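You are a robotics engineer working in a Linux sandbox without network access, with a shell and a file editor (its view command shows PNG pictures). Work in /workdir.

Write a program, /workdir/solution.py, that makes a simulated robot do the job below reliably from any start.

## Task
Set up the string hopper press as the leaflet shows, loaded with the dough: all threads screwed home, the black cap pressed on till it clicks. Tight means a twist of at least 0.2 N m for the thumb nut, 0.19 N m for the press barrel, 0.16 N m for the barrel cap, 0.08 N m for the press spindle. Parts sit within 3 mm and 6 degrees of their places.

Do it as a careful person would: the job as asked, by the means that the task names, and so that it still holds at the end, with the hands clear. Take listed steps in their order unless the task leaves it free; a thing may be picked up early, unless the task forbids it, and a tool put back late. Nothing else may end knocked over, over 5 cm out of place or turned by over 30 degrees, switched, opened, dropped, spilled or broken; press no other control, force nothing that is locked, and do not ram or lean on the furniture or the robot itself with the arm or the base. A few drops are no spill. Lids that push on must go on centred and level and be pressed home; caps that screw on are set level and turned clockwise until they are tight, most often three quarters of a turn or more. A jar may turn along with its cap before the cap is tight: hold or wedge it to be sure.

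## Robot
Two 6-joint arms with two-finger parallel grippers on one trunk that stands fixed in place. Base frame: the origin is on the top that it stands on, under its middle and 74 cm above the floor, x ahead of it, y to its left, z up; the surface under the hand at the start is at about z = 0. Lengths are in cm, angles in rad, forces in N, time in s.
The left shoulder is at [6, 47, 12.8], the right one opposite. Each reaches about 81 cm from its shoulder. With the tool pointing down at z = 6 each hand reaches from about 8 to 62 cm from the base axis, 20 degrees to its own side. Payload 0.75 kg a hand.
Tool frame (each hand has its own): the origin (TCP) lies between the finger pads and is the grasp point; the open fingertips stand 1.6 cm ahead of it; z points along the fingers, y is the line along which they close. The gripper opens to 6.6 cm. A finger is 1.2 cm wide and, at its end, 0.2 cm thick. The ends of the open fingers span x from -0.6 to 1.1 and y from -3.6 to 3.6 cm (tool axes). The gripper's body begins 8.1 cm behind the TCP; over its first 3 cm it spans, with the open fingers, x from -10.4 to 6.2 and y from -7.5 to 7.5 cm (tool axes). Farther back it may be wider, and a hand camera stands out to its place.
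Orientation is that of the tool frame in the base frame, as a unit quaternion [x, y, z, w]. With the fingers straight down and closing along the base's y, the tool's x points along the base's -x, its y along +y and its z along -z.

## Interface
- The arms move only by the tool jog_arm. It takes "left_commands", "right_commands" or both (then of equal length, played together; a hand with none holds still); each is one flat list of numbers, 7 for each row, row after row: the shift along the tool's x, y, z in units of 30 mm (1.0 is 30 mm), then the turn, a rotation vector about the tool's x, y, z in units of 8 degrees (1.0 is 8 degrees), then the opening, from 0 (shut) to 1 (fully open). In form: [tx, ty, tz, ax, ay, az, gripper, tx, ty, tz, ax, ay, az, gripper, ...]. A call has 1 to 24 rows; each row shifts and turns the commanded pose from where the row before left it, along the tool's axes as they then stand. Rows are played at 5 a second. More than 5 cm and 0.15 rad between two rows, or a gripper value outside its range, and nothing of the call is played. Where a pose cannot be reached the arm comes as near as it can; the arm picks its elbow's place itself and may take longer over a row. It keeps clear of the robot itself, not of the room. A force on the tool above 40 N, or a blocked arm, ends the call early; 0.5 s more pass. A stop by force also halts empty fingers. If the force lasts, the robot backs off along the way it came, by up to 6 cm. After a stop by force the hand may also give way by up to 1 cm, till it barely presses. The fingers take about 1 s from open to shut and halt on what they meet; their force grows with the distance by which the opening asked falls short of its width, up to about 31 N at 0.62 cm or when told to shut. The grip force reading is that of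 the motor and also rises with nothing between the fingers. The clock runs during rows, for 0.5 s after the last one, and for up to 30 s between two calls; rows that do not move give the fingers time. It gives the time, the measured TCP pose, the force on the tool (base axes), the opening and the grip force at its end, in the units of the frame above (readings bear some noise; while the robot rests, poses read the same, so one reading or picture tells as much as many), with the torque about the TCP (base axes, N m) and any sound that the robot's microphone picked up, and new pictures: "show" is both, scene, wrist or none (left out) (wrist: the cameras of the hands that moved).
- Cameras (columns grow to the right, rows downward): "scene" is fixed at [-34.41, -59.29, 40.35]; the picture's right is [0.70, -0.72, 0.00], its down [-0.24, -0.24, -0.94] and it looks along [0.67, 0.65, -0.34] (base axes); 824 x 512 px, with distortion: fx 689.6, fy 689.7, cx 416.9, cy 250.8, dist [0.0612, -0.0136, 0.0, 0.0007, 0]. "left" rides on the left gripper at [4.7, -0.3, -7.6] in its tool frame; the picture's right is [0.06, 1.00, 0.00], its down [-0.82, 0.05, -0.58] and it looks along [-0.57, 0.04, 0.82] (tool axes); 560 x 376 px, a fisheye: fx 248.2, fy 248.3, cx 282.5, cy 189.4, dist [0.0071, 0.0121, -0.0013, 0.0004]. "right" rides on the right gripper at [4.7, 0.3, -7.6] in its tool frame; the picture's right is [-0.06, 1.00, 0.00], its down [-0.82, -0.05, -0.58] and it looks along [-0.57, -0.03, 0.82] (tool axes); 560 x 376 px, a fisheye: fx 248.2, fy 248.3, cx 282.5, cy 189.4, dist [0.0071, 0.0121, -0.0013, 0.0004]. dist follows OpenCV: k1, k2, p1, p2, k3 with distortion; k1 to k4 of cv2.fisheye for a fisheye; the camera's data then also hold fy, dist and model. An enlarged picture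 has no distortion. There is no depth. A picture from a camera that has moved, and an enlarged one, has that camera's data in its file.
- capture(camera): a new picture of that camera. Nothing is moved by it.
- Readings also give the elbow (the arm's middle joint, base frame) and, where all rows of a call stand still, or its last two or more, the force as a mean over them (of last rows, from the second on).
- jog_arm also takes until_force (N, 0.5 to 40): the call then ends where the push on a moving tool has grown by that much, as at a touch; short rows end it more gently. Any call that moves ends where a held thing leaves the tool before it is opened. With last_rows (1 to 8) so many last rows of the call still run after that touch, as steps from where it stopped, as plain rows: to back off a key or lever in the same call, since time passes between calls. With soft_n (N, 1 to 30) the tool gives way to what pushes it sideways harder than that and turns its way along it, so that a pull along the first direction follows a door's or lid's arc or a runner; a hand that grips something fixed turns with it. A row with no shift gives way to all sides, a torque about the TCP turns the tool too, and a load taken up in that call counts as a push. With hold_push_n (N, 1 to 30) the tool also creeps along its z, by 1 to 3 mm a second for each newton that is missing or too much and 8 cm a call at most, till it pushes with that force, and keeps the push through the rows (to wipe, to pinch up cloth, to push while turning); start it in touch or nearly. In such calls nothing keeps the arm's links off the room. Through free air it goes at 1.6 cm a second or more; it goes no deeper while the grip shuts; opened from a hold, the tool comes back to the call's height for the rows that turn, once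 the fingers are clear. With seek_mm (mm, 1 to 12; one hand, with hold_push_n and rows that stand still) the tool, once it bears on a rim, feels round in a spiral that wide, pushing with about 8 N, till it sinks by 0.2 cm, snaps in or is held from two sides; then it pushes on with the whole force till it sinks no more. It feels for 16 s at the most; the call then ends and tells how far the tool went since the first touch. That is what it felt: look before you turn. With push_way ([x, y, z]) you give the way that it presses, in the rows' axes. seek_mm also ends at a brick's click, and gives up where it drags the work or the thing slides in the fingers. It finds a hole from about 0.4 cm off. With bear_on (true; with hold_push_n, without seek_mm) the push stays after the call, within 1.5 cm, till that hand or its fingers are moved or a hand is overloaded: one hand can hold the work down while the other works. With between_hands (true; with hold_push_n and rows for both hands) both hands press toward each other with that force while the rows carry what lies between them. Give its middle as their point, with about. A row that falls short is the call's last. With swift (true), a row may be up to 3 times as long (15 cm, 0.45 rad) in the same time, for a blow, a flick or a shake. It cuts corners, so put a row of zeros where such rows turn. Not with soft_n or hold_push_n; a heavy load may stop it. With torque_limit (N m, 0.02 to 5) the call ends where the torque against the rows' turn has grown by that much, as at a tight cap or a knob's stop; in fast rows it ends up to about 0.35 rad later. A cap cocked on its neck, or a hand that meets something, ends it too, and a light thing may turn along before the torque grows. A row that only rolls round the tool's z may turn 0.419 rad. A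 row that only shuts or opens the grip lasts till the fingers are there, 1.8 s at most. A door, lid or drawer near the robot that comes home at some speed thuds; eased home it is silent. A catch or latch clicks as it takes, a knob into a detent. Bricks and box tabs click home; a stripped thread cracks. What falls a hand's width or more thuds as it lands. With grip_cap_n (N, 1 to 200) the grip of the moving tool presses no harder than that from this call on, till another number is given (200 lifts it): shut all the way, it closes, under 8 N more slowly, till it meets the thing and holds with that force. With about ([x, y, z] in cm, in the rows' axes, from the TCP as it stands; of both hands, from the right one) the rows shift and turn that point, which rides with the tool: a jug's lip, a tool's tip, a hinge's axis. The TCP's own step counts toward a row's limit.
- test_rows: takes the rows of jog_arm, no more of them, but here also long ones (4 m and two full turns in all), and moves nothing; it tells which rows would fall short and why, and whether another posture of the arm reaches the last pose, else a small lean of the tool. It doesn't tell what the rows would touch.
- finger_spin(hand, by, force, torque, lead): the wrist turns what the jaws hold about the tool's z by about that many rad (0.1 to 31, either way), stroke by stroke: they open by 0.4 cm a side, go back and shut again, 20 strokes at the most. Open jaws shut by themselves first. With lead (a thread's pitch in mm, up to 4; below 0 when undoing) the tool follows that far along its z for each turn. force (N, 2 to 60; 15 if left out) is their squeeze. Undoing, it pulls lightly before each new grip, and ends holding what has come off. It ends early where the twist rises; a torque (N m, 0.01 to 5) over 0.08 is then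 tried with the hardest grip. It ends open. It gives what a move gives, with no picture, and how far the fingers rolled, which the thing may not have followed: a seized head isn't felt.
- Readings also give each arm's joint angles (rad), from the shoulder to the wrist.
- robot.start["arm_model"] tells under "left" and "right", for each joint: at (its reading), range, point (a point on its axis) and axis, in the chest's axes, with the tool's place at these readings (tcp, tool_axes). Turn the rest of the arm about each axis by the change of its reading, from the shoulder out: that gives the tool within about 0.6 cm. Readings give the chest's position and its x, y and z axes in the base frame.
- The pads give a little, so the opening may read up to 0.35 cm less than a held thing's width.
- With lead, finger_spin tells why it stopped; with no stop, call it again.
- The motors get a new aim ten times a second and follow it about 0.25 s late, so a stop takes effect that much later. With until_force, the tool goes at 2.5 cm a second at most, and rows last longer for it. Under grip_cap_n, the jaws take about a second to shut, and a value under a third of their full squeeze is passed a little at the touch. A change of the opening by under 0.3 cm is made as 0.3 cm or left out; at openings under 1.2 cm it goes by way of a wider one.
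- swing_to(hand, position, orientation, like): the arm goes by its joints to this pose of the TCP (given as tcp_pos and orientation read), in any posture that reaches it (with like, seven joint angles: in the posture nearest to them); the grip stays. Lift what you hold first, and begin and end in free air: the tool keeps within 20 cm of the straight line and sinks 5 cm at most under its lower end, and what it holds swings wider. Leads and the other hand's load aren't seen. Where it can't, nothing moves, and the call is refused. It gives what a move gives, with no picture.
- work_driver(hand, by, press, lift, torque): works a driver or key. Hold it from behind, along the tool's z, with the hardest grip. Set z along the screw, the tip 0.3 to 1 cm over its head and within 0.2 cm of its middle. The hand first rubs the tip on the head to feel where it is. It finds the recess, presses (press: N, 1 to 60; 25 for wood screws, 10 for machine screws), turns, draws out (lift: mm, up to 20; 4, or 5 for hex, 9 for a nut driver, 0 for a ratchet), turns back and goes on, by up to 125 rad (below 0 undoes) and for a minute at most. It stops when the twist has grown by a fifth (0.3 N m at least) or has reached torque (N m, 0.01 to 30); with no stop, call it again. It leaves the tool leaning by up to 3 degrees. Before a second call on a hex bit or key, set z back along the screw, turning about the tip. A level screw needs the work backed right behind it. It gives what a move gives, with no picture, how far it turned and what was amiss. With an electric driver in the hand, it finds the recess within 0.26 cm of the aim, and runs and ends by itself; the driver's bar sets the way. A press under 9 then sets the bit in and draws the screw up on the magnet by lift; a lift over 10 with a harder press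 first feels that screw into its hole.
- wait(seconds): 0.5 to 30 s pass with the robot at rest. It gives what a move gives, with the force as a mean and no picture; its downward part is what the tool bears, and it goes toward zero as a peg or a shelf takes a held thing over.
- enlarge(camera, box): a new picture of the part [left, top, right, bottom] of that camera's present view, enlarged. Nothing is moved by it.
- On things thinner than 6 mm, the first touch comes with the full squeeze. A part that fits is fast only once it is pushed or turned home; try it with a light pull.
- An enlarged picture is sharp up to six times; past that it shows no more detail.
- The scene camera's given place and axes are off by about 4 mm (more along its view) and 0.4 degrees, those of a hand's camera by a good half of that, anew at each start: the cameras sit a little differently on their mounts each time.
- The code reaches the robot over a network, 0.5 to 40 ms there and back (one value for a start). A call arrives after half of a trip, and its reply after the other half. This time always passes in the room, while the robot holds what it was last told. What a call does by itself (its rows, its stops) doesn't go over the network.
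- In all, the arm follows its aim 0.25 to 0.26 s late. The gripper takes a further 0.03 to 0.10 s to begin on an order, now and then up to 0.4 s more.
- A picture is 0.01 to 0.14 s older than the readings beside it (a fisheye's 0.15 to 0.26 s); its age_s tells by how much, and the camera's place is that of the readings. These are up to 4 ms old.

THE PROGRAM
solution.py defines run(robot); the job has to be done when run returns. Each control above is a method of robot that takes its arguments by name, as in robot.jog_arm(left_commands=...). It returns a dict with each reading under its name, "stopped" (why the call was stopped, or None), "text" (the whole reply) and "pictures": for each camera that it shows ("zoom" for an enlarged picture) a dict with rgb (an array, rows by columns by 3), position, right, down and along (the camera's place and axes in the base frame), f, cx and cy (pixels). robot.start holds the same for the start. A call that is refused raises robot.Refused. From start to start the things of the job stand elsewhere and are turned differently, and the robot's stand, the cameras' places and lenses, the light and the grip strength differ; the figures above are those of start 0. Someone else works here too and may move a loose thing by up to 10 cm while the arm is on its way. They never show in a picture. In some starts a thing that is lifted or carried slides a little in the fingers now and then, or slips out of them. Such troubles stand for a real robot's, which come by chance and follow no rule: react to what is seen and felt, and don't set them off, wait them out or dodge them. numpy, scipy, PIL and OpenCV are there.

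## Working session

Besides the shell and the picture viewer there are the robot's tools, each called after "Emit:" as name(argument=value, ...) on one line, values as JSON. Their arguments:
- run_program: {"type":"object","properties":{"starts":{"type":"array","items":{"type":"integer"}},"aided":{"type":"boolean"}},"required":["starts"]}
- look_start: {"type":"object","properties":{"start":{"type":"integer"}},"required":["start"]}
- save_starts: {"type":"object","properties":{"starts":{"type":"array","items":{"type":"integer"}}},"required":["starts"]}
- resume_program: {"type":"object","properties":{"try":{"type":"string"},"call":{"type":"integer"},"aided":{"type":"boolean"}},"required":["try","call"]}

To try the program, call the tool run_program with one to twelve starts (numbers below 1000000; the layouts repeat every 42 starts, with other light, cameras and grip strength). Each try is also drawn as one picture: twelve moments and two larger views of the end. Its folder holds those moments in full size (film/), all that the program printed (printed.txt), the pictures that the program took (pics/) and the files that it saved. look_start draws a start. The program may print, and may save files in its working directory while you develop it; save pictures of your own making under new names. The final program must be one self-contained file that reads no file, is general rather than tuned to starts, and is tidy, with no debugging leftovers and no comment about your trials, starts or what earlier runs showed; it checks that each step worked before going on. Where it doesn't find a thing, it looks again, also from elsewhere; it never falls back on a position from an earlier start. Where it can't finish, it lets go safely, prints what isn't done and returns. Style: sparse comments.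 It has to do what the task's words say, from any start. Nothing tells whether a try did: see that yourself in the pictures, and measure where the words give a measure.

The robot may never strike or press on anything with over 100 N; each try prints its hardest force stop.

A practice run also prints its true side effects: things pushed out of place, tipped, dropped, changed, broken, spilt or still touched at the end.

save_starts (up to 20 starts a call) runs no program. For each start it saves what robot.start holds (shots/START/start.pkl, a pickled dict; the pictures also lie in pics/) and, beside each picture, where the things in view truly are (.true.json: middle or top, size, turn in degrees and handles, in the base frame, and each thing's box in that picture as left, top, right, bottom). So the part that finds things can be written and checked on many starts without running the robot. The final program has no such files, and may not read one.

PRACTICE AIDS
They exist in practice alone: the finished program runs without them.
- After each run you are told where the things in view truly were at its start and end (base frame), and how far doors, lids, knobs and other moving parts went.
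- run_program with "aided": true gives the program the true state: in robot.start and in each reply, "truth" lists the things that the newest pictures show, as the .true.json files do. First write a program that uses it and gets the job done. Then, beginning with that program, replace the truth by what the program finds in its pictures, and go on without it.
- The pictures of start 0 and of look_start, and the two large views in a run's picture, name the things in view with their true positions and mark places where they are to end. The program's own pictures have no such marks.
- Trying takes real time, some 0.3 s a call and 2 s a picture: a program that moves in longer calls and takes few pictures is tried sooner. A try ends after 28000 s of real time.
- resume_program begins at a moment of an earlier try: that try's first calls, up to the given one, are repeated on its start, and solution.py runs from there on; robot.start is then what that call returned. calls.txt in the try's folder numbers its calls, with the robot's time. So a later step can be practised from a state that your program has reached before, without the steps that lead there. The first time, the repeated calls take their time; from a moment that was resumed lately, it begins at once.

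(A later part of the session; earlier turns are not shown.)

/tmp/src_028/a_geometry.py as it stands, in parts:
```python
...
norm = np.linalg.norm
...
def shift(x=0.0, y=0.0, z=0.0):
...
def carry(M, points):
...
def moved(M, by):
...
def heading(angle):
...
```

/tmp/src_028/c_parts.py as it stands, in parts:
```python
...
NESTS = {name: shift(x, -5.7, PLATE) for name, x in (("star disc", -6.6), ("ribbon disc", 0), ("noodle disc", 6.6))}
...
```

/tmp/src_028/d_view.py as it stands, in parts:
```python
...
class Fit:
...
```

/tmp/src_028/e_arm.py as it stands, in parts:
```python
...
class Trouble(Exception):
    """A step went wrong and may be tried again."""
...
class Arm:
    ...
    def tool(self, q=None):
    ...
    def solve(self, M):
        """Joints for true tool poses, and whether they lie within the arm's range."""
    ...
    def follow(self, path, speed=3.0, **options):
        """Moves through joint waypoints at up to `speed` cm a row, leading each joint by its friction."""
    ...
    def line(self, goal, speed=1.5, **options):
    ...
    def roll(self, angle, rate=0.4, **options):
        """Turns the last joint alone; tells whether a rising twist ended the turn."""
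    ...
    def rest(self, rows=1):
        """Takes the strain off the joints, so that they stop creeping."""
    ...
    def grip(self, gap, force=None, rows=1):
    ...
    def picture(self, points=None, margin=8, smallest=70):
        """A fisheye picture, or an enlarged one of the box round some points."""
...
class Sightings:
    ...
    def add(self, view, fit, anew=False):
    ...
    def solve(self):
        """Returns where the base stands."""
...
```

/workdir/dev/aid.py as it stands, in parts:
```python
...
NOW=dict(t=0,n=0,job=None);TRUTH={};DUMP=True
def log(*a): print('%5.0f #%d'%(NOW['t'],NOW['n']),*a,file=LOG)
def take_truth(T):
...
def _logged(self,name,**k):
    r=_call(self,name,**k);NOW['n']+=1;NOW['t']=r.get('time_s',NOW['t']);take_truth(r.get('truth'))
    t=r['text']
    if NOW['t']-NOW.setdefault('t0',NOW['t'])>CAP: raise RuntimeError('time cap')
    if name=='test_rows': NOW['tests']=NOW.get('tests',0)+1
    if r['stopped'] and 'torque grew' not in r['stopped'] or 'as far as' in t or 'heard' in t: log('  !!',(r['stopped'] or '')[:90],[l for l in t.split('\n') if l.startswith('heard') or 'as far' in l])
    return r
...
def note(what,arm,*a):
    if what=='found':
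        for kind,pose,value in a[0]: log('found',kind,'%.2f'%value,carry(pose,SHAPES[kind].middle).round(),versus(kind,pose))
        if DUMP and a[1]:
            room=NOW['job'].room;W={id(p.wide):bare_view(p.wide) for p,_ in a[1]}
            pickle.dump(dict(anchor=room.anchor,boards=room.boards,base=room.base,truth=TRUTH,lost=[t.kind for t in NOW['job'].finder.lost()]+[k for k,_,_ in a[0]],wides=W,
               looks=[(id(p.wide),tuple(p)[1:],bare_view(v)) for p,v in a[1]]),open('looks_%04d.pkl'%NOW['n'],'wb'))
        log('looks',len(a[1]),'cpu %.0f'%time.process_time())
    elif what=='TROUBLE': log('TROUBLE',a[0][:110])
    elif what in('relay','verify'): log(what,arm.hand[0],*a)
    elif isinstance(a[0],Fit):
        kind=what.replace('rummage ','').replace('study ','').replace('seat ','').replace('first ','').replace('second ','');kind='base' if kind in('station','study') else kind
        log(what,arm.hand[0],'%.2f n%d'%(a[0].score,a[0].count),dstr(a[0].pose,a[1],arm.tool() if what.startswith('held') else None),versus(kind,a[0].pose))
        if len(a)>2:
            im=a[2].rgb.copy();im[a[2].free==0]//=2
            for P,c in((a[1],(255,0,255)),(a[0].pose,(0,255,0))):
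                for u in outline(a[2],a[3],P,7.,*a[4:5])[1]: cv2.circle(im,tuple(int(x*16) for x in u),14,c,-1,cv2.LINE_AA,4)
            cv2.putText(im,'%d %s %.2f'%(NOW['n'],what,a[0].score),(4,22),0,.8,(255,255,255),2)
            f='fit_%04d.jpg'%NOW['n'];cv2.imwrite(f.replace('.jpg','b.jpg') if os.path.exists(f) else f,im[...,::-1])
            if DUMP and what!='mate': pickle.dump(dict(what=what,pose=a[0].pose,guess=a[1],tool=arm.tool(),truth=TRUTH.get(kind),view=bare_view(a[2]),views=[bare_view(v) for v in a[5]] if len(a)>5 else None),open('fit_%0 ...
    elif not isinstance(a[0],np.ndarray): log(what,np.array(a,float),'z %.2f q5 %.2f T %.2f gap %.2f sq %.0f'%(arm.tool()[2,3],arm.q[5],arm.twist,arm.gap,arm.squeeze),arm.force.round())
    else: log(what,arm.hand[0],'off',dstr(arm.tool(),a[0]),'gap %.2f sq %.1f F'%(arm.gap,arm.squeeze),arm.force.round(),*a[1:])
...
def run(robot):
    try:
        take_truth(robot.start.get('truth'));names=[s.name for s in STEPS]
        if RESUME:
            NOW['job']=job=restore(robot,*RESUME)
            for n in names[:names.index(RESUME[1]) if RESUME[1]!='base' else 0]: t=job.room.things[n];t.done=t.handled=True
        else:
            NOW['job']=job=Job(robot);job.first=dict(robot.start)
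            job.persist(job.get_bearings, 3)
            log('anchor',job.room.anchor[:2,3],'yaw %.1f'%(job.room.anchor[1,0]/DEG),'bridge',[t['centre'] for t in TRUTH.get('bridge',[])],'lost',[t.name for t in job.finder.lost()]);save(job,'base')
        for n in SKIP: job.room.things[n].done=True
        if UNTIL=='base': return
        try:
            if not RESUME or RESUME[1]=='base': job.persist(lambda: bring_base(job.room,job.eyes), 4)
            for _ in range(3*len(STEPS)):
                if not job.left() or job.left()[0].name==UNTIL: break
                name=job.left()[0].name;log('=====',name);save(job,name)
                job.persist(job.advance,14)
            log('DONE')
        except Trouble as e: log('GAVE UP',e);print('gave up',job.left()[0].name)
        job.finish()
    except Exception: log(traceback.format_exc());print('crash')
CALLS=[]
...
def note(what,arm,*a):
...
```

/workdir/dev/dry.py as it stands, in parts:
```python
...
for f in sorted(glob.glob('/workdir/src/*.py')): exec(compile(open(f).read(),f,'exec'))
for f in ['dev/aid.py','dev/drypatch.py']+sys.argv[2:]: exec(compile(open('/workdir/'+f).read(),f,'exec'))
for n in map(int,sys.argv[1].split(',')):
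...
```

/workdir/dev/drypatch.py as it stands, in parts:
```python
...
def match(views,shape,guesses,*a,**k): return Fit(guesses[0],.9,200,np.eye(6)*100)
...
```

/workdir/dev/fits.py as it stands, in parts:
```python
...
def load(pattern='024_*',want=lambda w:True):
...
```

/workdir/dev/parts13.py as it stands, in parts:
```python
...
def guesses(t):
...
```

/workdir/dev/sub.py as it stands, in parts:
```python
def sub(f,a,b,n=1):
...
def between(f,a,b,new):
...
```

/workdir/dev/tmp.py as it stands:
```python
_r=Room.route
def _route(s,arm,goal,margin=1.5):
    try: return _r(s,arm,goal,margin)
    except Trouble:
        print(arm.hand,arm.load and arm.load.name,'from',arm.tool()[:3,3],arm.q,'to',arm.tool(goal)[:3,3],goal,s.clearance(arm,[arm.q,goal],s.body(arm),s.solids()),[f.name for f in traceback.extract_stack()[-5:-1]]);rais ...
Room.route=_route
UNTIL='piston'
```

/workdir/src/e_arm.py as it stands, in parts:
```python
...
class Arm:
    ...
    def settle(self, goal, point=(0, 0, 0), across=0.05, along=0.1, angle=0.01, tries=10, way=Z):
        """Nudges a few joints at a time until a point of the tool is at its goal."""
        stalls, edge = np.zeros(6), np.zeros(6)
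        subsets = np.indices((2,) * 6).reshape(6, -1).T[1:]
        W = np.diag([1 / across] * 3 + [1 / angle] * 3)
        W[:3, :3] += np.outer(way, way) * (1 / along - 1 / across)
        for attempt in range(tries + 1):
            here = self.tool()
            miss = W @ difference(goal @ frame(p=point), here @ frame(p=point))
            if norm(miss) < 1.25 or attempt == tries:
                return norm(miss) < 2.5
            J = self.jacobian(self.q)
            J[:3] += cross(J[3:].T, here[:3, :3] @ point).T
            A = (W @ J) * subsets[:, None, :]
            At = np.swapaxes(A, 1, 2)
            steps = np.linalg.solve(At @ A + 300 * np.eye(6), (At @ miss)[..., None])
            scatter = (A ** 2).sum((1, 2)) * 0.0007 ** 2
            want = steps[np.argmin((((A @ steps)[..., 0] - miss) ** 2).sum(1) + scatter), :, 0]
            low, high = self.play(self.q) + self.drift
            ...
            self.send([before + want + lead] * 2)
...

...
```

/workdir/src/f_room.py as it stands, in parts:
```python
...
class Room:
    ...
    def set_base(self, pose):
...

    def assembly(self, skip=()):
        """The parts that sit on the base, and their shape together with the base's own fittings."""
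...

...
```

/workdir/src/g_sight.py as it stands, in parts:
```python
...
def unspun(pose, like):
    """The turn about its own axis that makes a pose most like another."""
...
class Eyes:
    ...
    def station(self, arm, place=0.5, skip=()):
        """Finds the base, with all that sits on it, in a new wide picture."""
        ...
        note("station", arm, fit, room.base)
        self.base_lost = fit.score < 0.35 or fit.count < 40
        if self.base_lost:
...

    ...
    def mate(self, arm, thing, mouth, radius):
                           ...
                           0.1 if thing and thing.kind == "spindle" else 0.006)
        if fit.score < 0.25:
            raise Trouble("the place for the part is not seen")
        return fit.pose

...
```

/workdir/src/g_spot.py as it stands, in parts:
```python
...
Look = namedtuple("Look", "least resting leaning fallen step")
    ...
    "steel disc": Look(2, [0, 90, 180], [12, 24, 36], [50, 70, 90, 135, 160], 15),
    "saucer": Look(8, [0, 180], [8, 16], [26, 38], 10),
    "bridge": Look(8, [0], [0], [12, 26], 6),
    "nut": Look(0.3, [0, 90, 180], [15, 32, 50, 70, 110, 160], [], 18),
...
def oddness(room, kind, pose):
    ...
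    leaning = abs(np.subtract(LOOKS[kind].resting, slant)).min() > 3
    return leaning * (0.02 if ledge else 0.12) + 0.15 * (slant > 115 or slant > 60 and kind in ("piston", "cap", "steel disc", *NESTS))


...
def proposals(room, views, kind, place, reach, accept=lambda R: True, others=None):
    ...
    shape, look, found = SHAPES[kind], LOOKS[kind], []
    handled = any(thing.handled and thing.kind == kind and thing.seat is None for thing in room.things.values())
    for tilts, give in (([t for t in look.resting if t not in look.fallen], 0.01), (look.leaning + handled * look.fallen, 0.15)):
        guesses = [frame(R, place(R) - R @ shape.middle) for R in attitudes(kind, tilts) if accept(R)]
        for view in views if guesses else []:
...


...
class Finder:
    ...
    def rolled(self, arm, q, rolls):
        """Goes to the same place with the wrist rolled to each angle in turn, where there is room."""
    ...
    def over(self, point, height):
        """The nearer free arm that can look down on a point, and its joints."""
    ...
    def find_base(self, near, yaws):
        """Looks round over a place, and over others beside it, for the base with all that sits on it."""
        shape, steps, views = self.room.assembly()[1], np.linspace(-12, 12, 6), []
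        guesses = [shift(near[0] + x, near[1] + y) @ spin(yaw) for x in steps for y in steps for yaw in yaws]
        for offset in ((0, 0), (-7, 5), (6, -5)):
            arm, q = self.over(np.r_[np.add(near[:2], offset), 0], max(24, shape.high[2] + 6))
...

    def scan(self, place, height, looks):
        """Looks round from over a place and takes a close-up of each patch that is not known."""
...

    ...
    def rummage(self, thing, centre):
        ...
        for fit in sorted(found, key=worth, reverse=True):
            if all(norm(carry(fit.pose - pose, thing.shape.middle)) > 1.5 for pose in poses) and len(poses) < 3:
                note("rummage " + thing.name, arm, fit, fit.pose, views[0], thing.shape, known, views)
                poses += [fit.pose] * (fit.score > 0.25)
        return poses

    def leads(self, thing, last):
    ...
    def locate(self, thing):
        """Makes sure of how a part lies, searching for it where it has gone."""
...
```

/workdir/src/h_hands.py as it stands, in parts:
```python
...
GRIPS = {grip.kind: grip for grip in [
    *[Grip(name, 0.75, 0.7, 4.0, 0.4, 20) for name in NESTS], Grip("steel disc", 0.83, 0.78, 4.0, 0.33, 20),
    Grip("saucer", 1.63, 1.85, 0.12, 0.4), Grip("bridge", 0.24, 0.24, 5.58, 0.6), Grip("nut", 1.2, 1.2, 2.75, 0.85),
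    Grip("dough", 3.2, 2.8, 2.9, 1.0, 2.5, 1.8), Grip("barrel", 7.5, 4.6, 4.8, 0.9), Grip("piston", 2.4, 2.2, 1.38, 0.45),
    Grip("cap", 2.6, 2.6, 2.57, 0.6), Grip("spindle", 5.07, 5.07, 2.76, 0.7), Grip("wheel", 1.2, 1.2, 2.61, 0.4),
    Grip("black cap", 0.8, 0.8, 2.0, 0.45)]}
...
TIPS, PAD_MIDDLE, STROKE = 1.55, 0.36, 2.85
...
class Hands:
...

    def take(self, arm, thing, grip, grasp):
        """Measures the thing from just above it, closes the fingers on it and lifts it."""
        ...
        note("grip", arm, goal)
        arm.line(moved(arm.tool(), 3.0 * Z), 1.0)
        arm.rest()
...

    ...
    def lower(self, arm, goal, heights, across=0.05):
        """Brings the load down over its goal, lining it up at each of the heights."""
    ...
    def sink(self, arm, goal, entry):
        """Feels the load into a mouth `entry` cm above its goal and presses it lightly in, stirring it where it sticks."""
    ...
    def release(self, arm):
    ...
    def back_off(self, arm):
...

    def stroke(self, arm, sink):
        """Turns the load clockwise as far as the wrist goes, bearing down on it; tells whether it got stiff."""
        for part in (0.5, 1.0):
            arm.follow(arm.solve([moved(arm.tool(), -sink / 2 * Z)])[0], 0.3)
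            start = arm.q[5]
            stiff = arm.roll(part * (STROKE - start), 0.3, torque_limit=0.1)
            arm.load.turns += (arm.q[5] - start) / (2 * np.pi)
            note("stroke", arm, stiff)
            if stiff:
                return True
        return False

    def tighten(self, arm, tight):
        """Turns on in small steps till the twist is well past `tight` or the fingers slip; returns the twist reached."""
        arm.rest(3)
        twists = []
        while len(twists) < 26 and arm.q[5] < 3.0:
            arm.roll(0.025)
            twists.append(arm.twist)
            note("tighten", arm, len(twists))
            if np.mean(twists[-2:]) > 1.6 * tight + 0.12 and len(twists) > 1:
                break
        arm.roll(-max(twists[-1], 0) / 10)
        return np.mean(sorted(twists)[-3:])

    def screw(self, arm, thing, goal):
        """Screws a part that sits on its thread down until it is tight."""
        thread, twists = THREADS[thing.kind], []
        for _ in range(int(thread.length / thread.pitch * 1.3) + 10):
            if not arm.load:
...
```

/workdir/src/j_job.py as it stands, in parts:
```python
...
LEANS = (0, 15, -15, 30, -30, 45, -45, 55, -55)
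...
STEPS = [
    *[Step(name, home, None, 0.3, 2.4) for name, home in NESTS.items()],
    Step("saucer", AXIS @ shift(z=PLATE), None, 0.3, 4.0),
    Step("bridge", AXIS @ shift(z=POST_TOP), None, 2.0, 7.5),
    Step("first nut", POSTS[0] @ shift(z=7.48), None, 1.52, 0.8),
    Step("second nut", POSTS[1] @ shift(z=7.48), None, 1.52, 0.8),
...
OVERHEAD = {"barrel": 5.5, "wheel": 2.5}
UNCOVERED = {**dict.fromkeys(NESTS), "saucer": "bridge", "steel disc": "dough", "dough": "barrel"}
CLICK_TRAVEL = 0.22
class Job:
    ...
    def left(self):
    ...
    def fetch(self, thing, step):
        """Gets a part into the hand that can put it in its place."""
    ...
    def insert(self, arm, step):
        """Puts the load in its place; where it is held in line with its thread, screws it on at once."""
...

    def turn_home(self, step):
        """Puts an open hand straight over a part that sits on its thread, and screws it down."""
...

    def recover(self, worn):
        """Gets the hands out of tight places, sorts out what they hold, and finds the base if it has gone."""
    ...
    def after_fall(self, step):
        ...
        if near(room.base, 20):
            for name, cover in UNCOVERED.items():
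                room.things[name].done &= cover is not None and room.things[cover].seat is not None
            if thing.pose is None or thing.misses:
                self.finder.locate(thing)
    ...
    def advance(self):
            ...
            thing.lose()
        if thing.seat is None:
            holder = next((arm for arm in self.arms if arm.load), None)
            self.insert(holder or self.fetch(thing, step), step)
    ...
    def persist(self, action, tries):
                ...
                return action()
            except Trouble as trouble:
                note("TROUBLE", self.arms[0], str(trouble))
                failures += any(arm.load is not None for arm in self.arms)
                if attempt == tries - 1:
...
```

```bash
cd /workdir && cp -r src /tmp/src_031 && python - <<'E'
import sys;sys.path.insert(0,'dev')
from sub import sub,between
G='src/g_spot.py';H='src/h_hands.py';S='src/g_sight.py';J='src/j_job.py';A='src/e_arm.py';R='src/f_room.py'
sub(G,'''            if all(norm(carry(fit.pose - pose, thing.shape.middle)) > 1.5 for pose in poses) and len(poses) < 3:
                note("rummage " + thing.name, arm, fit, fit.pose, views[0], thing.shape, known, views)
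                poses += [fit.pose] * (fit.score > 0.25)
        return poses
''','''            if fit.score > 0.25 and all(norm(carry(fit.pose - pose, thing.shape.middle)) > 1.5 for pose in poses):
                note("rummage " + thing.name, arm, fit, fit.pose, views[0], thing.shape, known, views)
                poses.append(fit.pose)
        return poses[:3]
''')
sub(G,'''Look(8, [0, 180], [8, 16], [26, 38], 10)''','''Look(8, [0, 180], [8, 16], [26, 38, 52, 66, 80], 12)''')
sub(G,'''Look(8, [0], [0], [12, 26], 6)''','''Look(8, [0], [0], [12, 26, 40], 6)''')
sub(G,'''    return leaning * (0.02 if ledge else 0.12) + 0.15 * (slant > 115 or slant > 60 and kind in ("piston", "cap", "steel disc", *NESTS))
''','''    toppled = slant > 115 or slant > 60 and kind in ("piston", "cap", "steel disc", *NESTS)
    return leaning * (0.02 if ledge else 0.12) + toppled * (0.03 if room.handled(kind) else 0.15)
''')
sub(G,'''    handled = any(thing.handled and thing.kind == kind and thing.seat is None for thing in room.things.values())
    for tilts, give in (([t for t in look.resting if t not in look.fallen], 0.01), (look.leaning + handled * look.fallen, 0.15)):
''','''    resting = [slant for slant in look.resting if slant not in look.fallen]
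    for tilts, give in ((resting, 0.01), (look.leaning + room.handled(kind) * look.fallen, 0.15)):
''')
sub(R,'''    def assembly(self, skip=()):''','''    def handled(self, kind):
        """Whether a loose part of this kind has been in a hand, and so may lie in any way."""
        return any(thing.handled and thing.kind == kind and thing.seat is None for thing in self.things.values())

    def assembly(self, skip=()):''')
between(G,'''        for offset in ((0, 0), (-7, 5), (6, -5)):''','''    def scan(self''','''        for offset, enough in (((0, 0), 0.4), ((-7, 5), 0.35), ((6, -5), 0.3)):
            arm, q = self.over(np.r_[np.add(near[:2], offset), 0], max(24, shape.high[2] + 6))
            for _ in self.rolled(arm, q, np.array([2.1, 0, -2.1]) * np.sign(arm.q[5])) if arm else []:
                views.append(arm.picture())
                fits.append(match(views[-1:], shape, guesses, 1.4, 0.1, keep=10))
                note("base", arm, fits[-1], guesses[0])
                if fits[-1].score > 0.6 and fits[-1].count > 200:
                    break
            best = max(fits, key=Fit.merit, default=Fit(None))
            if best.score > enough:
                self.room.set_base(best.pose)
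                self.eyes.base_lost = False
                return views
        raise Trouble("the base is nowhere to be seen")

''')
sub(G,'''shape, steps, views = self.room.assembly()[1], np.linspace(-12, 12, 6), []''','''shape, steps, views, fits = self.room.assembly()[1], np.linspace(-12, 12, 6), [], []''')
sub(S,'fit.score < 0.35 or fit.count < 40','fit.score < 0.27 or fit.count < 40')
sub(S,'''        if fit.score < 0.25:
            raise Trouble("the place for the part is not seen")''','''        if fit.score < 0.25:
            self.base_lost = True
            raise Trouble("the place for the part is not seen")''')
sub(A,'''            if norm(miss) < 1.25 or attempt == tries:
                return norm(miss) < 2.5
''','''            if norm(miss) < 1.25 or attempt == tries or attempt and norm(self.force) > 27:
                return
''')
between(H,'''    def stroke(self, arm, sink):''','''    def screw(self''','''    def stroke(self, arm, sink):
        """Turns the load clockwise as far as the wrist goes, bearing down on it; tells whether it got stiff."""
        thing, top = arm.load, arm.tool()[2, 3]
        for part in (0.5, 1.0):
            down = np.clip(arm.tool()[2, 3] - top + part * sink, sink / 2, sink / 2 + 0.15)
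            arm.follow(arm.solve([moved(arm.tool(), -down * Z)])[0], 0.3)
            start = arm.q[5]
            stiff = arm.roll(part * (STROKE - start), 0.3, torque_limit=0.1)
            thing.turns += (arm.q[5] - start) / (2 * np.pi)
            note("stroke", arm, stiff)
            if stiff:
                break
        # a hand that has risen has slid up on the part
        thing.in_hand = thing.in_hand @ shift(z=min(top - arm.tool()[2, 3], 0))
        return stiff

    def tighten(self, arm, tight):
        """Turns on in small steps till the twist is well past `tight` or the fingers slip; returns the twist reached."""
        arm.rest(3)
        twists = [0, 0, 0]
        while len(twists) < 29 and arm.q[5] < 3.0 and np.mean(twists[-2:]) < 1.6 * tight + 0.12:
            if arm.gap < arm.load.grip.width - 0.22 or arm.roll(0.025):
                break
            twists.append(arm.twist)
            note("tighten", arm, len(twists))
        arm.roll(-max(twists[-1], 0) / 10)
        return np.mean(sorted(twists)[-3:])

''')
sub(J,'''            except Trouble as trouble:
                note("TROUBLE", self.arms[0], str(trouble))
                failures''','''            except Exception as trouble:
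                note("TROUBLE", self.arms[0], str(trouble))
                failures''')
sub(J,'''            except Trouble as trouble:
                print("While''','''            except Exception as trouble:
                print("While''')
sub(J,'''    except Trouble as trouble:
        print(f"Stopped''','''    except Exception as trouble:
        print(f"Stopped''')
D='dev/aid.py'
sub(D,"raise RuntimeError('time cap')","raise Cap()")
sub(D,"def log(*a)","class Cap(BaseException): pass\ndef log(*a)")
sub(D,"    elif what=='TROUBLE': log('TROUBLE',a[0][:110])","    elif what=='TROUBLE': log('TROUBLE',a[0][:110],'' if sys.exc_info()[0] is Trouble else 'EXCEPTION '+traceback.format_exc())")
sub(D,"    except Exception: log(traceback","    except (Exception,Cap): log(traceback")
E
grep -n "settle(" src/*.py | grep -v "^src/e_arm" ; cat dev/sub.py; cat dev/all.sh; sed -n 1,200p dev/dry.py
```

```text
src/h_hands.py:156:        arm.settle(goal @ shift(z=-1.6), (0, 0, 1), 0.2, 0.5, 0.03, 4, goal[:3, 2])
src/h_hands.py:158:        arm.settle(goal, (0, 0, 1), 0.06 if thing.kind in THREADS else 0.12, 0.1, 0.02, 10, goal[:3, 2])
src/h_hands.py:185:            arm.settle(moved(goal, height * Z) @ back, foot, across, 0.15, 0.012)
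src/h_hands.py:194:        arm.settle(hover, arm.load.in_hand[:3, 3], 0.05, 0.12, 0.012, 14)
src/h_hands.py:272:        arm.settle(goal, (0, 0, 1), 0.06, 0.15, 0.015)
src/i_base.py:112:    arm.settle(pose, (0, 0, 1), 0.15, 0.4, 0.04, 5)
def sub(f,a,b,n=1):
    f='/workdir/'+(f if '/' in f else 'src/'+f)
    t=open(f).read();assert t.count(a)>=1,(f,a);assert n==0 or t.count(a)==n,(f,a,t.count(a));open(f,'w').write(t.replace(a,b))
def between(f,a,b,new):
    "replace from the start of a up to (not including) b"
    f='/workdir/'+(f if '/' in f else 'src/'+f)
    t=open(f).read();assert t.count(a)==1,(f,a,t.count(a));i=t.index(a);j=t.index(b,i+1) if b else len(t);open(f,'w').write(t[:i]+new+t[j:])
cd /workdir; L=${1:-0,1,2,3,4,5,6,7,8,9}; M=${2:-10,11,12,13,14,15,16,17,18,19}
python dev/dry.py $L > /tmp/d1.txt & python dev/dry.py $M > /tmp/d2.txt; wait
for n in $(echo $L,$M | tr , ' '); do grep -E -B1 "relay|TROUBLE|GAVE|Error|invented|station|study views" /tmp/w/log$n.txt | grep -v "^--" | sed "s/^ *[0-9]* #[0-9]* //; s/ cpu.*//; s/SAVED //" | cut -c1-70 | uniq | head -7 | tr '\n' '|' | sed "s/^./$n: &/; s/|$/\n/"; done
import sys;sys.path.insert(0,'/workdir/dev')
from fake import *
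os.makedirs('/tmp/w',exist_ok=True);os.chdir('/tmp/w')
for f in sorted(glob.glob('/workdir/src/*.py')): exec(compile(open(f).read(),f,'exec'))
for f in ['dev/aid.py','dev/drypatch.py']+sys.argv[2:]: exec(compile(open('/workdir/'+f).read(),f,'exec'))
for n in map(int,sys.argv[1].split(',')):
    LOG=open(f'/tmp/w/log{n}.txt','w',buffering=1);TRUTH.clear()
    r=Fake(n);t=time.time();run(r);print('start',n,'sim',round(r.t),'calls',r.calls,'pics',r.pictures,'cpu',round(time.time()-t,1),flush=True)
```

```bash
cd /workdir && python - <<'E'
import sys;sys.path.insert(0,'dev')
from sub import sub,between
G='src/g_spot.py';H='src/h_hands.py';S='src/g_sight.py';J='src/j_job.py';A='src/e_arm.py';R='src/f_room.py'
sub(J,'''UNCOVERED = {**dict.fromkeys(NESTS), "saucer": "bridge", "steel disc": "dough", "dough": "barrel"}''',
'''# parts that a knock can shift, until the part that covers them is on
LOOSE_FITS = {**dict.fromkeys([*NESTS, "saucer"]), "steel disc": "dough", "dough": "barrel"}''')
sub(J,'''            for name, cover in UNCOVERED.items():
                room.things[name].done &= cover is not None and room.things[cover].seat is not None
''','''            self.doubt_loose_fits()
''')
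sub(J,'''    def recover(self, worn):''','''    def doubt_loose_fits(self):
        things = self.room.things
        for name, cover in LOOSE_FITS.items():
            if things[name].done and (cover is None or things[cover].seat is None):
                things[name].done, things[name].rejections = False, 3

    def recover(self, worn):''')
sub(J,'''    def turn_home(self, step):''','''    def shuffle(self, thing, step):
        """Shifts a part back to its place under the bridge, lifting it only just clear."""
        room, hands = self.room, self.hands
        self.finder.locate(thing)
        plan = hands.plan(thing, GRIPS[thing.kind], thing.pose, room.base @ step.home, LEANS, 1.0)
        if not plan:
            thing.seat, thing.leeway = step.home, min(thing.leeway + 0.2, 0.6)
            return
        _, arm, grasp, goal = plan
        try:
            hands.take(arm, thing, GRIPS[thing.kind], grasp, 0.8)
            self.eyes.station(arm)
            goal = room.base @ step.home
            goal = goal @ unspun(goal, arm.tool() @ thing.in_hand)
            hands.lower(arm, goal, [step.entry + 0.25])
            hands.sink(arm, goal, step.entry)
        finally:
            if arm.load:
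                hands.release(arm)
        thing.seat = step.home
        hands.back_off(arm)

    def turn_home(self, step):''')
sub(J,'''        if thing.seat is None:
            holder =''','''        if thing.seat is None and step.name == "saucer" and things["bridge"].done:
            self.shuffle(thing, step)
        elif thing.seat is None:
            holder =''')
sub(H,'def take(self, arm, thing, grip, grasp):','def take(self, arm, thing, grip, grasp, lift=3.0):')
sub(H,'arm.line(moved(arm.tool(), 3.0 * Z), 1.0)','arm.line(moved(arm.tool(), lift * Z), 1.0)')
E
cat dev/drypatch.py; cat build.py; cat final.py; bash dev/all.sh
```

```text
DUMP=False
def match(views,shape,guesses,*a,**k): return Fit(guesses[0],.9,200,np.eye(6)*100)
def refine(views,shape,pose,*a,**k): return Fit(pose,.9,200,np.eye(6)*100)
_note=note
def note(what,arm,*a):
    if what in('TROUBLE','relay'): _note(what,arm,*a)
Arm.sight_fingers=lambda s:True
Sightings.add=lambda s,v,f,anew=False:setattr(s,'last',f.pose)
Sightings.solve=lambda s:s.last
def true_pose(t):
    k=KINDS[t['name']];R=turn(Z*t['yaw']*DEG)
    if k=='base': return frame(R,[*t['centre'][:2],0])
    c=np.array(t['centre'],float)
    if t['tilt']>45: return frame(R@turn(X*t['tilt']*DEG),c-R@turn(X*t['tilt']*DEG)@SHAPES[k].middle)
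    return frame(R,c-R@SHAPES[k].middle)
def _fb(s,near,yaws): s.room.set_base(true_pose(TRUTH['base'][0]));return []
Finder.find_base=_fb
def find_boards(views): return shift(*np.round((np.array(TRUTH['bridge'][0]['centre'][:2])-(46,37.5))/5)*5)
def _survey(s):
    for t in s.room.things.values():
        L=TRUTH.get(t.kind)
        if L: t.pose=true_pose(L[-1 if 'second' in t.name else 0]) if len(L)>('second' in t.name) else None
        if t.pose is None: t.pose=s.room.anchor@shift(30+5*('second' in t.name),30,.9);log('invented',t.name)
    for p in carry(s.room.anchor,np.c_[s.STATIONS,np.zeros(len(s.STATIONS))])[:4]:
        arm,q=s.over(p,26)
        n=len(list(s.rolled(arm,q,np.array([2.1,0,-2.1])*np.sign(arm.q[5])))) if arm else 0
        if n<3: log('station',p,'rolls',n)
Finder.survey=_survey
def tinted(fit,*a): return fit
def polish(views,shape,fit,*a): return fit
CAP=1e9
def proposals(room,views,*a):
    if len(views)<2: log('study views',len(views))
    return []
def _look(s,t,last):
    if t.pose is not None: yield False
Finder.leads=_look
_g=Arm.grip
def _grip(s,gap,force=None,rows=1):
    if gap==0:
        p=s.tool()[:3,3];t=min([t for t in NOW['job'].room.things.values() if t.pose is not None],key=lambda t:norm(carry(t.pose,(0,0,t.grip.height))-p)-4.4*(t.kind=='saucer' and t.seat is None));gap=t.grip.width if force!=200 else 1.6
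    return _g(s,gap,force,rows)
Arm.grip=_grip
def _stroke(s,arm,sink):
    arm.roll(1-arm.q[5]);arm.line(moved(arm.tool(),-THREADS[arm.load.kind].length*Z));arm.load.turns+=20;return True
Hands.stroke=_stroke
Hands.tighten=lambda s,arm,t:1
Hands.press=lambda s,arm:None
import glob,sys
def text(skip=()):
    return ''.join(open(f).read() for f in sorted(glob.glob('/workdir/src/*.py')) if not any(s in f for s in skip))
if __name__=='__main__':
    t=text()
    for extra in sys.argv[1:]: t+='\n\n'+open(extra).read()
    open('/workdir/solution.py','w').write(t); compile(t,'solution.py','exec'); print(len(t.splitlines()),'lines')
import glob,re,ast
t=''.join(open(f).read() for f in sorted(glob.glob('/workdir/src/*.py')))
t=''.join(l for l in t.splitlines(True) if not re.match(r'\s*note\(',l))
assert 'note(' not in t
compile(t,'solution.py','exec');open('/workdir/solution.py','w').write(t);print(len(t.splitlines()),'lines')
1: second nut tests 502|relay l [36.  0.  0.] [0. 0. 1.] second nut (1.2, 1.2, 2.75, 0.85, 31,
4: second nut tests 1250|relay l [36.  0.  0.] [0. 0. 1.] second nut (1.2, 1.2, 2.75, 0.85, 31,|black cap tests 1320|relay r [ 44.  -20.    0.9] [0. 0. 1.] black cap (0.8, 0.8, 2.0, 0.45,
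6: second nut tests 1709|relay l [34.  2.  0.] [0. 0. 1.] second nut (1.2, 1.2, 2.75, 0.85, 31,
8: second nut tests 1989|relay l [38. 16.  0.] [0. 0. 1.] second nut (1.2, 1.2, 2.75, 0.85, 31,
9: barrel tests 2236|relay r [ 37.87 -38.31   2.93] [ 0.5  -0.86 -0.06] barrel (7.5, 4.6, 4|spindle tests 2260|relay r [37.96 -5.54  0.62] [0.49 0.85 0.17] spindle (5.07, 5.07, 2.76
10: second nut tests 248|relay l [36.  0.  0.] [0. 0. 1.] second nut (1.2, 1.2, 2.75, 0.85, 31,
12: black cap tests 588|relay r [  8.81 -14.     1.  ] [-1.  0.  0.] black cap (0.8, 0.8, 2.0,|relay r [  8. -14.   0.] [0. 0. 1.] black cap (0.8, 0.8, 2.0, 0.45, 31
14: second nut tests 1432|relay l [42.  24.   0.9] [0. 0. 1.] second nut (1.2, 1.2, 2.75, 0.85, 
15: spindle tests 1705|relay r [ 40. -40.   0.] [0. 0. 1.] black cap (0.8, 0.8, 2.0, 0.45, 31|relay r [ 30.04 -33.54   1.52] [-0.49  0.85  0.17] spindle (5.07, 5.07
18: spindle tests 2526|relay r [ 36.   -37.92   0.62] [-0.   -0.99  0.17] spindle (3.2, 3.2, 
19: first nut tests 2622|relay l [26.  34.   0.9] [0. 0. 1.] first nut (1.2, 1.2, 2.75, 0.85, 3
```

```bash
cd /workdir && cat > dev/shuf.py <<'E'
# practice only: set the saucer off its place on purpose, to try the shuffle
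_adv=Job.advance
def _advance(s):
    T=s.room.things;step=s.left()[0]
    if step.name=='saucer' and not NOW.get('off'):
        NOW['off']=1;a=s.arms[0].robot.start['left_tcp_pos'][0]*7.3;step=step._replace(home=moved(step.home,1.3*heading(a)+0.2*Z));log('OFF',1.3*heading(a))
        s.insert(s.fetch(T['saucer'],step),step);T['saucer'].seat=STEPS[3].home;T['saucer'].done=True;return
    _adv(s)
    if step.name==AFTER and not NOW.get('again'): NOW['again']=1;T['saucer'].done=False;T['saucer'].rejections=3
Job.advance=_advance
E
cat > dev/cfg.py <<'E'
CAP=1300;SKIP=('star disc','ribbon disc','noodle disc','first nut','second nut');AFTER='dough';UNTIL='barrel'
E
for A in bridge dough cap "black cap"; do echo "AFTER='$A';CAP=1e9
_v=Job.verify
def _vv(s,step):
    t=s.room.things[step.name]
    if step.name=='saucer' and NOW.get('again')==1: NOW['again']=2;t.seat=None;t.pose=moved(t.pose,1.2*X);raise Trouble('x')
    _v(s,step)
Job.verify=_vv
_p=Hands.plan
def _pp(s,t,g,p,goal,l,lift):
    r=_p(s,t,g,p,goal,l,lift)
    if lift==1.0: print(AFTER,'plan',r and (round(r[0],1),r[1].hand,(p@r[2])[:3,2]))
    return r
Hands.plan=_pp
" > dev/tmp.py; python dev/dry.py 0,3,5 dev/shuf.py dev/tmp.py; done
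```

```text
bridge plan (np.float64(2.2), 'left', array([-0.45, -0.31, -0.84]))
start 0 sim 1076 calls 1049 pics 193 cpu 10.1
start 3 sim 1001 calls 902 pics 178 cpu 8.3
start 5 sim 1038 calls 1024 pics 183 cpu 7.4
dough plan (np.float64(2.2), 'left', array([-0.45, -0.31, -0.84]))
start 0 sim 1090 calls 1049 pics 193 cpu 9.9
start 3 sim 1001 calls 902 pics 178 cpu 8.6
start 5 sim 1038 calls 1024 pics 183 cpu 8.7
cap plan (np.float64(3.5), 'left', array([-0.64, -0.35, -0.68]))
start 0 sim 1077 calls 1083 pics 193 cpu 12.2
start 3 sim 1001 calls 902 pics 178 cpu 7.8
start 5 sim 1038 calls 1024 pics 183 cpu 7.6
black cap plan (np.float64(3.5), 'left', array([-0.64, -0.35, -0.68]))
start 0 sim 1082 calls 1071 pics 193 cpu 11.1
start 3 sim 1001 calls 902 pics 178 cpu 7.8
start 5 sim 1038 calls 1024 pics 183 cpu 7.8
```

```bash
cd /workdir && python build.py dev/aid.py dev/shuf.py dev/cfg.py
```

```text
2828 lines
```

Emit:
run_program(starts=[42,47], aided=true)

```text
start 42: the program ran to its end; ended at 784 s after 1135 calls; force stops 0; side effects: none; picture: runs/032_start42/film.png
truly, at the start (base frame, cm): press base middle [29.8, 6.9, 4.5], turned -94.0 degrees; steel saucer middle [35.3, 46.9, 1.9], turned -170.0 degrees; press bridge middle [46.0, 37.5, 2.6], turned -90.0 degrees; steel disc middle [27.2, -33.9, 1.5], turned 85.0 degrees; star disc middle [5.6, 30.9, 0.6], turned 0.0 degrees; ribbon disc middle [13.3, 21.5, 0.6], turned 101.0 degrees; noodle disc middle [26.4, 32.4, 1.5], turned -112.0 degrees; dough roll middle [36.8, -25.1, 3.3], turned 2.0 degrees; press piston middle [38.2, -35.7, 2.1], turned 51.0 degrees; hand wheel middle [35.2, -16.5, 1.7], turned -90.0 degrees; thumb nut middle [33.5, 31.5, 1.8], turned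 90.0 degrees; thumb nut middle [42.7, 25.1, 1.8], turned -3.0 degrees; press barrel middle [44.4, -14.0, 3.6], turned 49.0 degrees; barrel cap middle [51.2, -23.2, 2.4], turned 133.0 degrees; press spindle middle [20.2, -31.5, 2.1], turned -166.0 degrees; wheel cap middle [19.5, -22.2, 1.2], turned -180.0 degrees
truly, at the end (base frame, cm): press base middle [16.3, 3.5, 4.5], turned -82.0 degrees; steel saucer middle [18.5, 3.9, 3.2], turned -149.0 degrees; press bridge middle [18.7, 3.8, 7.7], turned -82.0 degrees; steel disc middle [18.7, 3.8, 8.5], turned 61.0 degrees; star disc middle [5.6, 30.9, 0.6], turned 0.0 degrees; dough roll middle [18.7, 3.9, 10.6], turned -66.0 degrees; press piston middle [38.2, -35.7, 2.1], turned 51.0 degrees; hand wheel middle [35.2, -16.5, 1.7], turned -90.0 degrees; thumb nut middle [42.7, 25.1, 1.8], turned -3.0 degrees; press barrel middle [44.4, -14.0, 3.6], turned 49.0 degrees; barrel cap middle [51.2, -23.2, 2.4], turned 133.0 degrees; press spindle middle [20.2, -31.5, 2.1], turned -166.0 degrees; wheel cap middle [19.5, -22.2, 1.2], turned -180.0 degrees; bridge board middle [35.5, 34.0, 1.0], turned -90.0 degrees; barrel board middle [35.5, -21.5, 1.7], turned -90.0 degrees

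start 47: the program ran to its end; ended at 761 s after 617 calls; force stops 0; side effects: none; picture: runs/032_start47/film.png
truly, at the start (base frame, cm): press base middle [37.8, -3.7, 4.5], turned 4.0 degrees; steel saucer middle [34.6, 37.9, 1.9], turned 68.0 degrees; press bridge middle [46.0, 27.5, 2.6], turned -90.0 degrees; steel disc middle [39.3, -32.1, 1.5], turned 77.0 degrees; star disc middle [15.3, 26.8, 0.6], turned -180.0 degrees; ribbon disc middle [14.8, 36.5, 0.6], turned -42.0 degrees; noodle disc middle [7.0, 14.2, 0.6], turned -110.0 degrees; dough roll middle [46.8, -19.7, 3.3], turned -54.0 degrees; press piston middle [24.3, -44.6, 2.3], turned -166.0 degrees; hand wheel middle [35.3, -22.4, 1.7], turned 151.0 degrees; thumb nut middle [24.7, 39.0, 1.0], turned -87.0 degrees; thumb nut middle [31.0, 17.1, 1.8], turned 165.0 degrees; press barrel middle [50.2, -34.6, 3.3], turned 148.0 degrees; barrel cap middle [33.7, -43.7, 2.6], turned -64.0 degrees; press spindle middle [25.5, -37.9, 2.2], turned 73.0 degrees; wheel cap middle [19.4, -30.8, 1.2], turned -35.0 degrees
truly, at the end (base frame, cm): press base middle [21.8, -5.6, 4.5], turned 8.0 degrees; steel saucer middle [21.6, -3.4, 3.2], turned 165.0 degrees; press bridge middle [21.4, -3.2, 7.7], turned -172.0 degrees; steel disc middle [21.4, -3.3, 8.5], turned 101.0 degrees; star disc middle [15.3, 26.8, 0.6], turned -180.0 degrees; ribbon disc middle [14.8, 36.5, 0.6], turned -42.0 degrees; noodle disc middle [7.0, 14.2, 0.6], turned -110.0 degrees; dough roll middle [21.5, -3.3, 10.6], turned -19.0 degrees; press piston middle [24.3, -44.6, 2.3], turned -166.0 degrees; hand wheel middle [35.3, -22.4, 1.7], turned 151.0 degrees; thumb nut middle [24.7, 39.0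, 1.0], turned -87.0 degrees; thumb nut middle [31.0, 17.1, 1.8], turned 165.0 degrees; press barrel middle [50.2, -34.6, 3.3], turned 148.0 degrees; barrel cap middle [33.7, -43.7, 2.6], turned -64.0 degrees; press spindle middle [25.5, -37.9, 2.2], turned 73.0 degrees; wheel cap middle [19.4, -30.8, 1.2], turned -35.0 degrees
```

```bash
cd /workdir; for s in 42 47; do grep -A400 "OFF" runs/032_start$s/log.txt | tac | awk '{print} /===== dough/{exit}' | tac | grep -v "held\|SAVED" | cut -c1-150 | tail -42; echo; done; grep -c test_rows runs/032_start42/calls.txt
```

```text
  601 #643 station r 0.68 n479 [ 0.22 -0.19 -0.1 ] [ 0.1 -0.5 -0.3] ERR [-0.18 -0.41 -0.05] tilt 0/0 dyaw -1
  619 #660 hover r off [-0.06 -0.09 -0.08] [-0.5 -0.4  0. ] gap 0.13 sq 33.4 F [ 1. 10.  0.]
  621 #661 dip r off [-0.08 -0.24 -0.16] [-1.  -0.2  0. ] gap 0.13 sq 33.0 F [ 0. -1.  2.] 0.4
  625 #666 station r 0.67 n477 [ 0.04  0.07 -0.03] [ 0.1 -0.3  0. ] ERR [-0.16 -0.35 -0.08] tilt 0/0 dyaw -1
  625 #667 mate r 0.58 n720 [-0.03 -0.07  0.03] [-0.1 -0.1  0. ] 
  625 #667 seat saucer r 0.76 n160 [-0.13 -0.26  0.05] [ 0.1 -0.7  0. ] ERR [ 0.25 -0.35  0.03] tilt 1/0
  625 #667 verify l [1.51 0.17 0.15 0.  ] [ 0.25 -0.17  0.05]
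  637 #677 station l 0.50 n515 [-0.24  0.15  0.02] [-0.1  0.6 -0. ] ERR [-0.38 -0.26 -0.03] tilt 0/0 dyaw -1
  637 #678 mate l 0.49 n954 [-0.02 -0.03  0.04] [ 0.1  0.1 -0.1] 
  637 #678 seat saucer l 0.60 n119 [-0.1  -0.23  0.08] [-0.   0.1 -0. ] ERR [ 0.08 -0.2   0.08] tilt 0/0
  637 #678 verify l [1.51 0.17 0.15 0.  ] [ 0.25 -0.17  0.05]
  637 #678 verify l [1.26 0.26 0.02 0.  ] [ 0.22 -0.12  0.08]
  637 #678 verify l [1.51 0.17 0.15 0.  ] [ 0.25 -0.17  0.05]
  637 #678 TROUBLE the saucer does not sit right 
  650 #686 study saucer l 0.73 n434 [0.1  0.   0.08] [-0.2  0.5 83.4] ERR [ 0.14 -0.23  0.14] tilt 0/0
  680 #878 saucer l 0.72 n162 [-0.1  -0.12  0.13] [-0.  -0.2 -0. ] ERR [ 0.04 -0.34  0.27] tilt 0/0
  685 #882 settled l off [-0.05 -0.1   0.07] [-0.3 -0.  -0.1] gap 1.49 sq 0.1 F [-1.  9.  0.]
  686 #883 rested l off [-0.06 -0.14  0.07] [-0.4  0.   0.1] gap 1.49 sq 0.1 F [-0. -6.  1.]
  687 #884 grip l off [ 0.01 -0.13  0.11] [-0.3 -0.3 -0.1] gap 0.13 sq 32.6 F [ 1. -3. -0.]
  690 #888 TROUBLE the saucer is not seen in the hand 
  704 #902 study saucer l 0.58 n245 [-0.32  1.08  3.12] [-178.    -0.6    2.9] ERR [ 0.32 -0.33  1.97] tilt 177/4
  718 #907 station l 0.50 n526 [ 0.06  0.07 -0.04] [-0.1 -0.  -0.2] ERR [-0.34 -0.22 -0.02] tilt 0/0 dyaw -2
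  718 #908 mate l 0.52 n983 [ 0.01 -0.06  0.06] [0.2 0.2 0.2] 
  718 #908 seat saucer l 0.34 n106 [-0.09  0.45 -0.  ] [ 0.8 -4.9 60.3] ERR [ 0.69 -0.76 -0.18] tilt 4/4
  718 #908 verify l [2.18 0.02 1.07 0.  ] [-0.42 -0.12 -0.01]
  718 #908 verify l [2.18 0.02 1.07 0.  ] [-0.42 -0.12 -0.01]
  718 #908 TROUBLE the saucer does not sit right 
  731 #916 study saucer l 0.62 n397 [-0.53  0.37  0.28] [-3.3  3.  23. ] ERR [ 0.22 -0.35  0.1 ] tilt 0/4
  755 #1104 saucer l 0.34 n301 [-0.02 -0.24  0.04] [ 0.5  0.2 -0. ] ERR [ 0.21 -0.6   0.15] tilt 1/4
  761 #1109 settled l off [-0.01 -0.01 -0.01] [-0.2  0.1 -0.2] gap 1.49 sq 0.1 F [-0.  1.  2.]
  762 #1110 rested l off [-0.07  0.03 -0.07] [-0.   0.3 -0.3] gap 1.49 sq 0.1 F [ 0.  0. -2.]
  763 #1111 grip l off [-0.03  0.01 -0.03] [-0.   0.1 -0.5] gap 0.20 sq 32.6 F [-0. -1. -0.]
  764 #1115 station l 0.63 n388 [-0.08 -0.14  0.15] [ 0.1 -0.1 -0.2] ERR [-0.41 -0.45  0.2 ] tilt 0/0 dyaw -2
  771 #1121 hover l off [-0.    0.04 -0.03] [-0.   0.2  0. ] gap 0.17 sq 32.9 F [ 1. -5.  0.]
  773 #1122 dip l off [-0.08  0.03  0.05] [ 0.2  0.2 -0.4] gap 0.17 sq 33.2 F [-1.  2.  2.] 0.4
  778 #1127 station l 0.55 n548 [-0.04  0.05 -0.05] [ 0.2  0.3 -0. ] ERR [-0.42 -0.4   0.15] tilt 1/0 dyaw -2
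  778 #1128 mate l 0.54 n646 [ 0.03 -0.08  0.1 ] [-0.3 -0.1  0.1] 
  778 #1128 seat saucer l 0.75 n269 [-0.14  0.08  0.01] [-0.1 -0.6  0. ] ERR [ 0.12 -0.48  0.23] tilt 0/0
  778 #1128 verify l [0.86 0.02 0.14 0.  ] [-0.09 -0.14  0.01]
  778 #1128 verify l [0.86 0.02 0.14 0.  ] [-0.09 -0.14  0.01]
  778 #1128 verify l [0.86 0.02 0.14 0.  ] [-0.09 -0.14  0.01]
  778 #1128 DONE

  592 #424 mate r 0.84 n377 [ 0.01 -0.02  0.05] [-0.   0.1  0. ] 
  606 #439 hover r off [ 0.02  0.02 -0.05] [ 0.1 -0.4  0.1] gap 2.79 sq 4.3 F [0. 2. 3.]
  608 #440 dip r off [ 0.02 -0.02  0.13] [-0.2 -0.4  0.2] gap 2.79 sq 3.6 F [0. 1. 4.] 0.5
  609 #441 sink r off [-0.03 -0.11 -0.25] [-0.  -0.   0.1] gap 2.79 sq 3.8 F [2. 3. 7.] 0.05
  614 #446 station r 0.49 n493 [ 0.04 -0.05  0.05] [-0.7  0.  -0.2] ERR [ 0.29 -0.56  0.19] tilt 1/0 dyaw 0
  614 #447 mate r 0.37 n852 [-0.05  0.04  0.06] [ 0.2  0.1 -0. ] 
  614 #447 seat dough r 0.91 n178 [ 0.06 -0.17  0.05] [ 1.   0.1 -0. ] ERR [ 0.16 -0.09  0.26] tilt 1/0
  614 #447 verify l [0.72 0.16 0.22 0.  ] [ 0.03 -0.21  0.05]
  614 #447 verify l [0.72 0.16 0.22 0.  ] [ 0.03 -0.21  0.05]
  614 #447 verify l [0.72 0.16 0.22 0.  ] [ 0.03 -0.21  0.05]
  614 #447 ===== saucer
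  620 #451 station r 0.58 n607 [ 0.06 -0.03 -0.09] [ 0.8 -0.1  0.4] ERR [ 0.28 -0.59  0.15] tilt 0/0 dyaw 1
  620 #452 mate r 0.52 n895 [-0.01 -0.    0.08] [-0.3  0.1 -0. ] 
  620 #452 seat saucer r 0.18 n166 [ 0.02  0.2  -0.07] [-0.4  2.4 -0.2] ERR [ 0.79  1.19 -0.01] tilt 2/4
  620 #452 TROUBLE the saucer does not sit right 
  632 #460 study saucer r 0.74 n297 [-0.62 -1.18  0.21] [-4.3  1.2 -8.3] ERR [ 0.14 -0.12  0.26] tilt 4/4
  646 #485 saucer r 0.52 n172 [ 0.08  0.11 -0.08] [ 4.1 -1.2 -0. ] ERR [ 0.2  -0.08  0.19] tilt 0/4
  650 #488 settled r off [-0.01 -0.02  0.07] [0.2 0.1 0.8] gap 1.39 sq 0.1 F [-5. -5.  0.]
  651 #489 rested r off [-0.02 -0.06  0.07] [0.2 0.  1. ] gap 1.39 sq 0.0 F [-3. -4. -2.]
  652 #490 grip r off [-0.02 -0.06  0.08] [0.2 0.  1. ] gap 0.32 sq 32.6 F [-1. -1. -1.]
  655 #494 TROUBLE the saucer is not seen in the hand 
  670 #503 study saucer r 0.69 n360 [ 0.05 -0.08 -0.52] [ 0.1  0.3 -0.4] ERR [ 0.14 -0.1   0.43] tilt 0/4
  685 #532 saucer r 0.60 n207 [0.15 0.02 0.14] [-0.1 -0.  -0. ] ERR [ 0.29 -0.08  0.57] tilt 0/4
  690 #535 settled r off [-0.   -0.06  0.04] [0.3 0.1 0.5] gap 1.46 sq 0.1 F [ 2.  3. -1.]
  690 #536 rested r off [-0.   -0.12  0.06] [0.3 0.1 0.8] gap 1.46 sq 0.0 F [-4. -3. -2.]
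  691 #537 grip r off [ 0.04 -0.12  0.07] [0.3 0.  0.8] gap 0.12 sq 32.7 F [-3. -3. -1.]
  694 #541 TROUBLE the saucer is not seen in the hand 
  709 #550 study saucer r 0.76 n355 [-0.14 -0.16 -0.98] [-5.   1.8 -1.9] ERR [ 0.19 -0.02  0.45] tilt 6/4
  725 #582 saucer r 0.68 n192 [ 0.05 -0.04 -0.27] [ 1.2 -0.7  0. ] ERR [ 0.23 -0.08  0.18] tilt 4/4
  732 #589 settled r off [ 0.01 -0.03 -0.02] [-0.2  0.   0. ] gap 1.39 sq 0.0 F [-0. -2. -2.]
  733 #590 rested r off [ 0.01 -0.06  0.  ] [-0.3 -0.   0.2] gap 1.39 sq 0.1 F [-1. -1. -2.]
  734 #591 grip r off [ 0.01 -0.06  0.01] [-0.3 -0.   0.2] gap 0.12 sq 32.8 F [ 0.  1. -0.]
  736 #595 station r 0.61 n576 [ 0.05  0.03 -0.01] [ 0.3 -0.2 -0.2] ERR [ 0.3  -0.58  0.24] tilt 1/0 dyaw 1
  750 #609 hover r off [-0.05 -0.03  0.03] [-0.2  0.1 -0.2] gap 0.12 sq 33.6 F [ 4.  4. -4.]
  752 #610 dip r off [ 0.01 -0.02  0.17] [-0.2 -0.1 -0.2] gap 0.12 sq 33.1 F [0. 0. 4.] 0.4
  756 #615 station r 0.58 n673 [-0.02 -0.07 -0.07] [-0.4 -0.1  0.1] ERR [ 0.27 -0.62  0.17] tilt 0/0 dyaw 1
  756 #616 mate r 0.50 n781 [0.01 0.02 0.06] [-0.  -0.2  0. ] 
  756 #616 seat saucer r 0.72 n112 [ 0.08 -0.11 -0.07] [ 0.5  0.7 -0. ] ERR [ 0.15 -0.05  0.17] tilt 1/0
  756 #616 verify l [0.73 0.22 0.2  0.  ] [ 0.07 -0.13 -0.07]
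  756 #616 verify l [0.73 0.22 0.2  0.  ] [ 0.07 -0.13 -0.07]
  756 #616 verify l [0.73 0.22 0.2  0.  ] [ 0.07 -0.13 -0.07]
  756 #616 DONE

606
```

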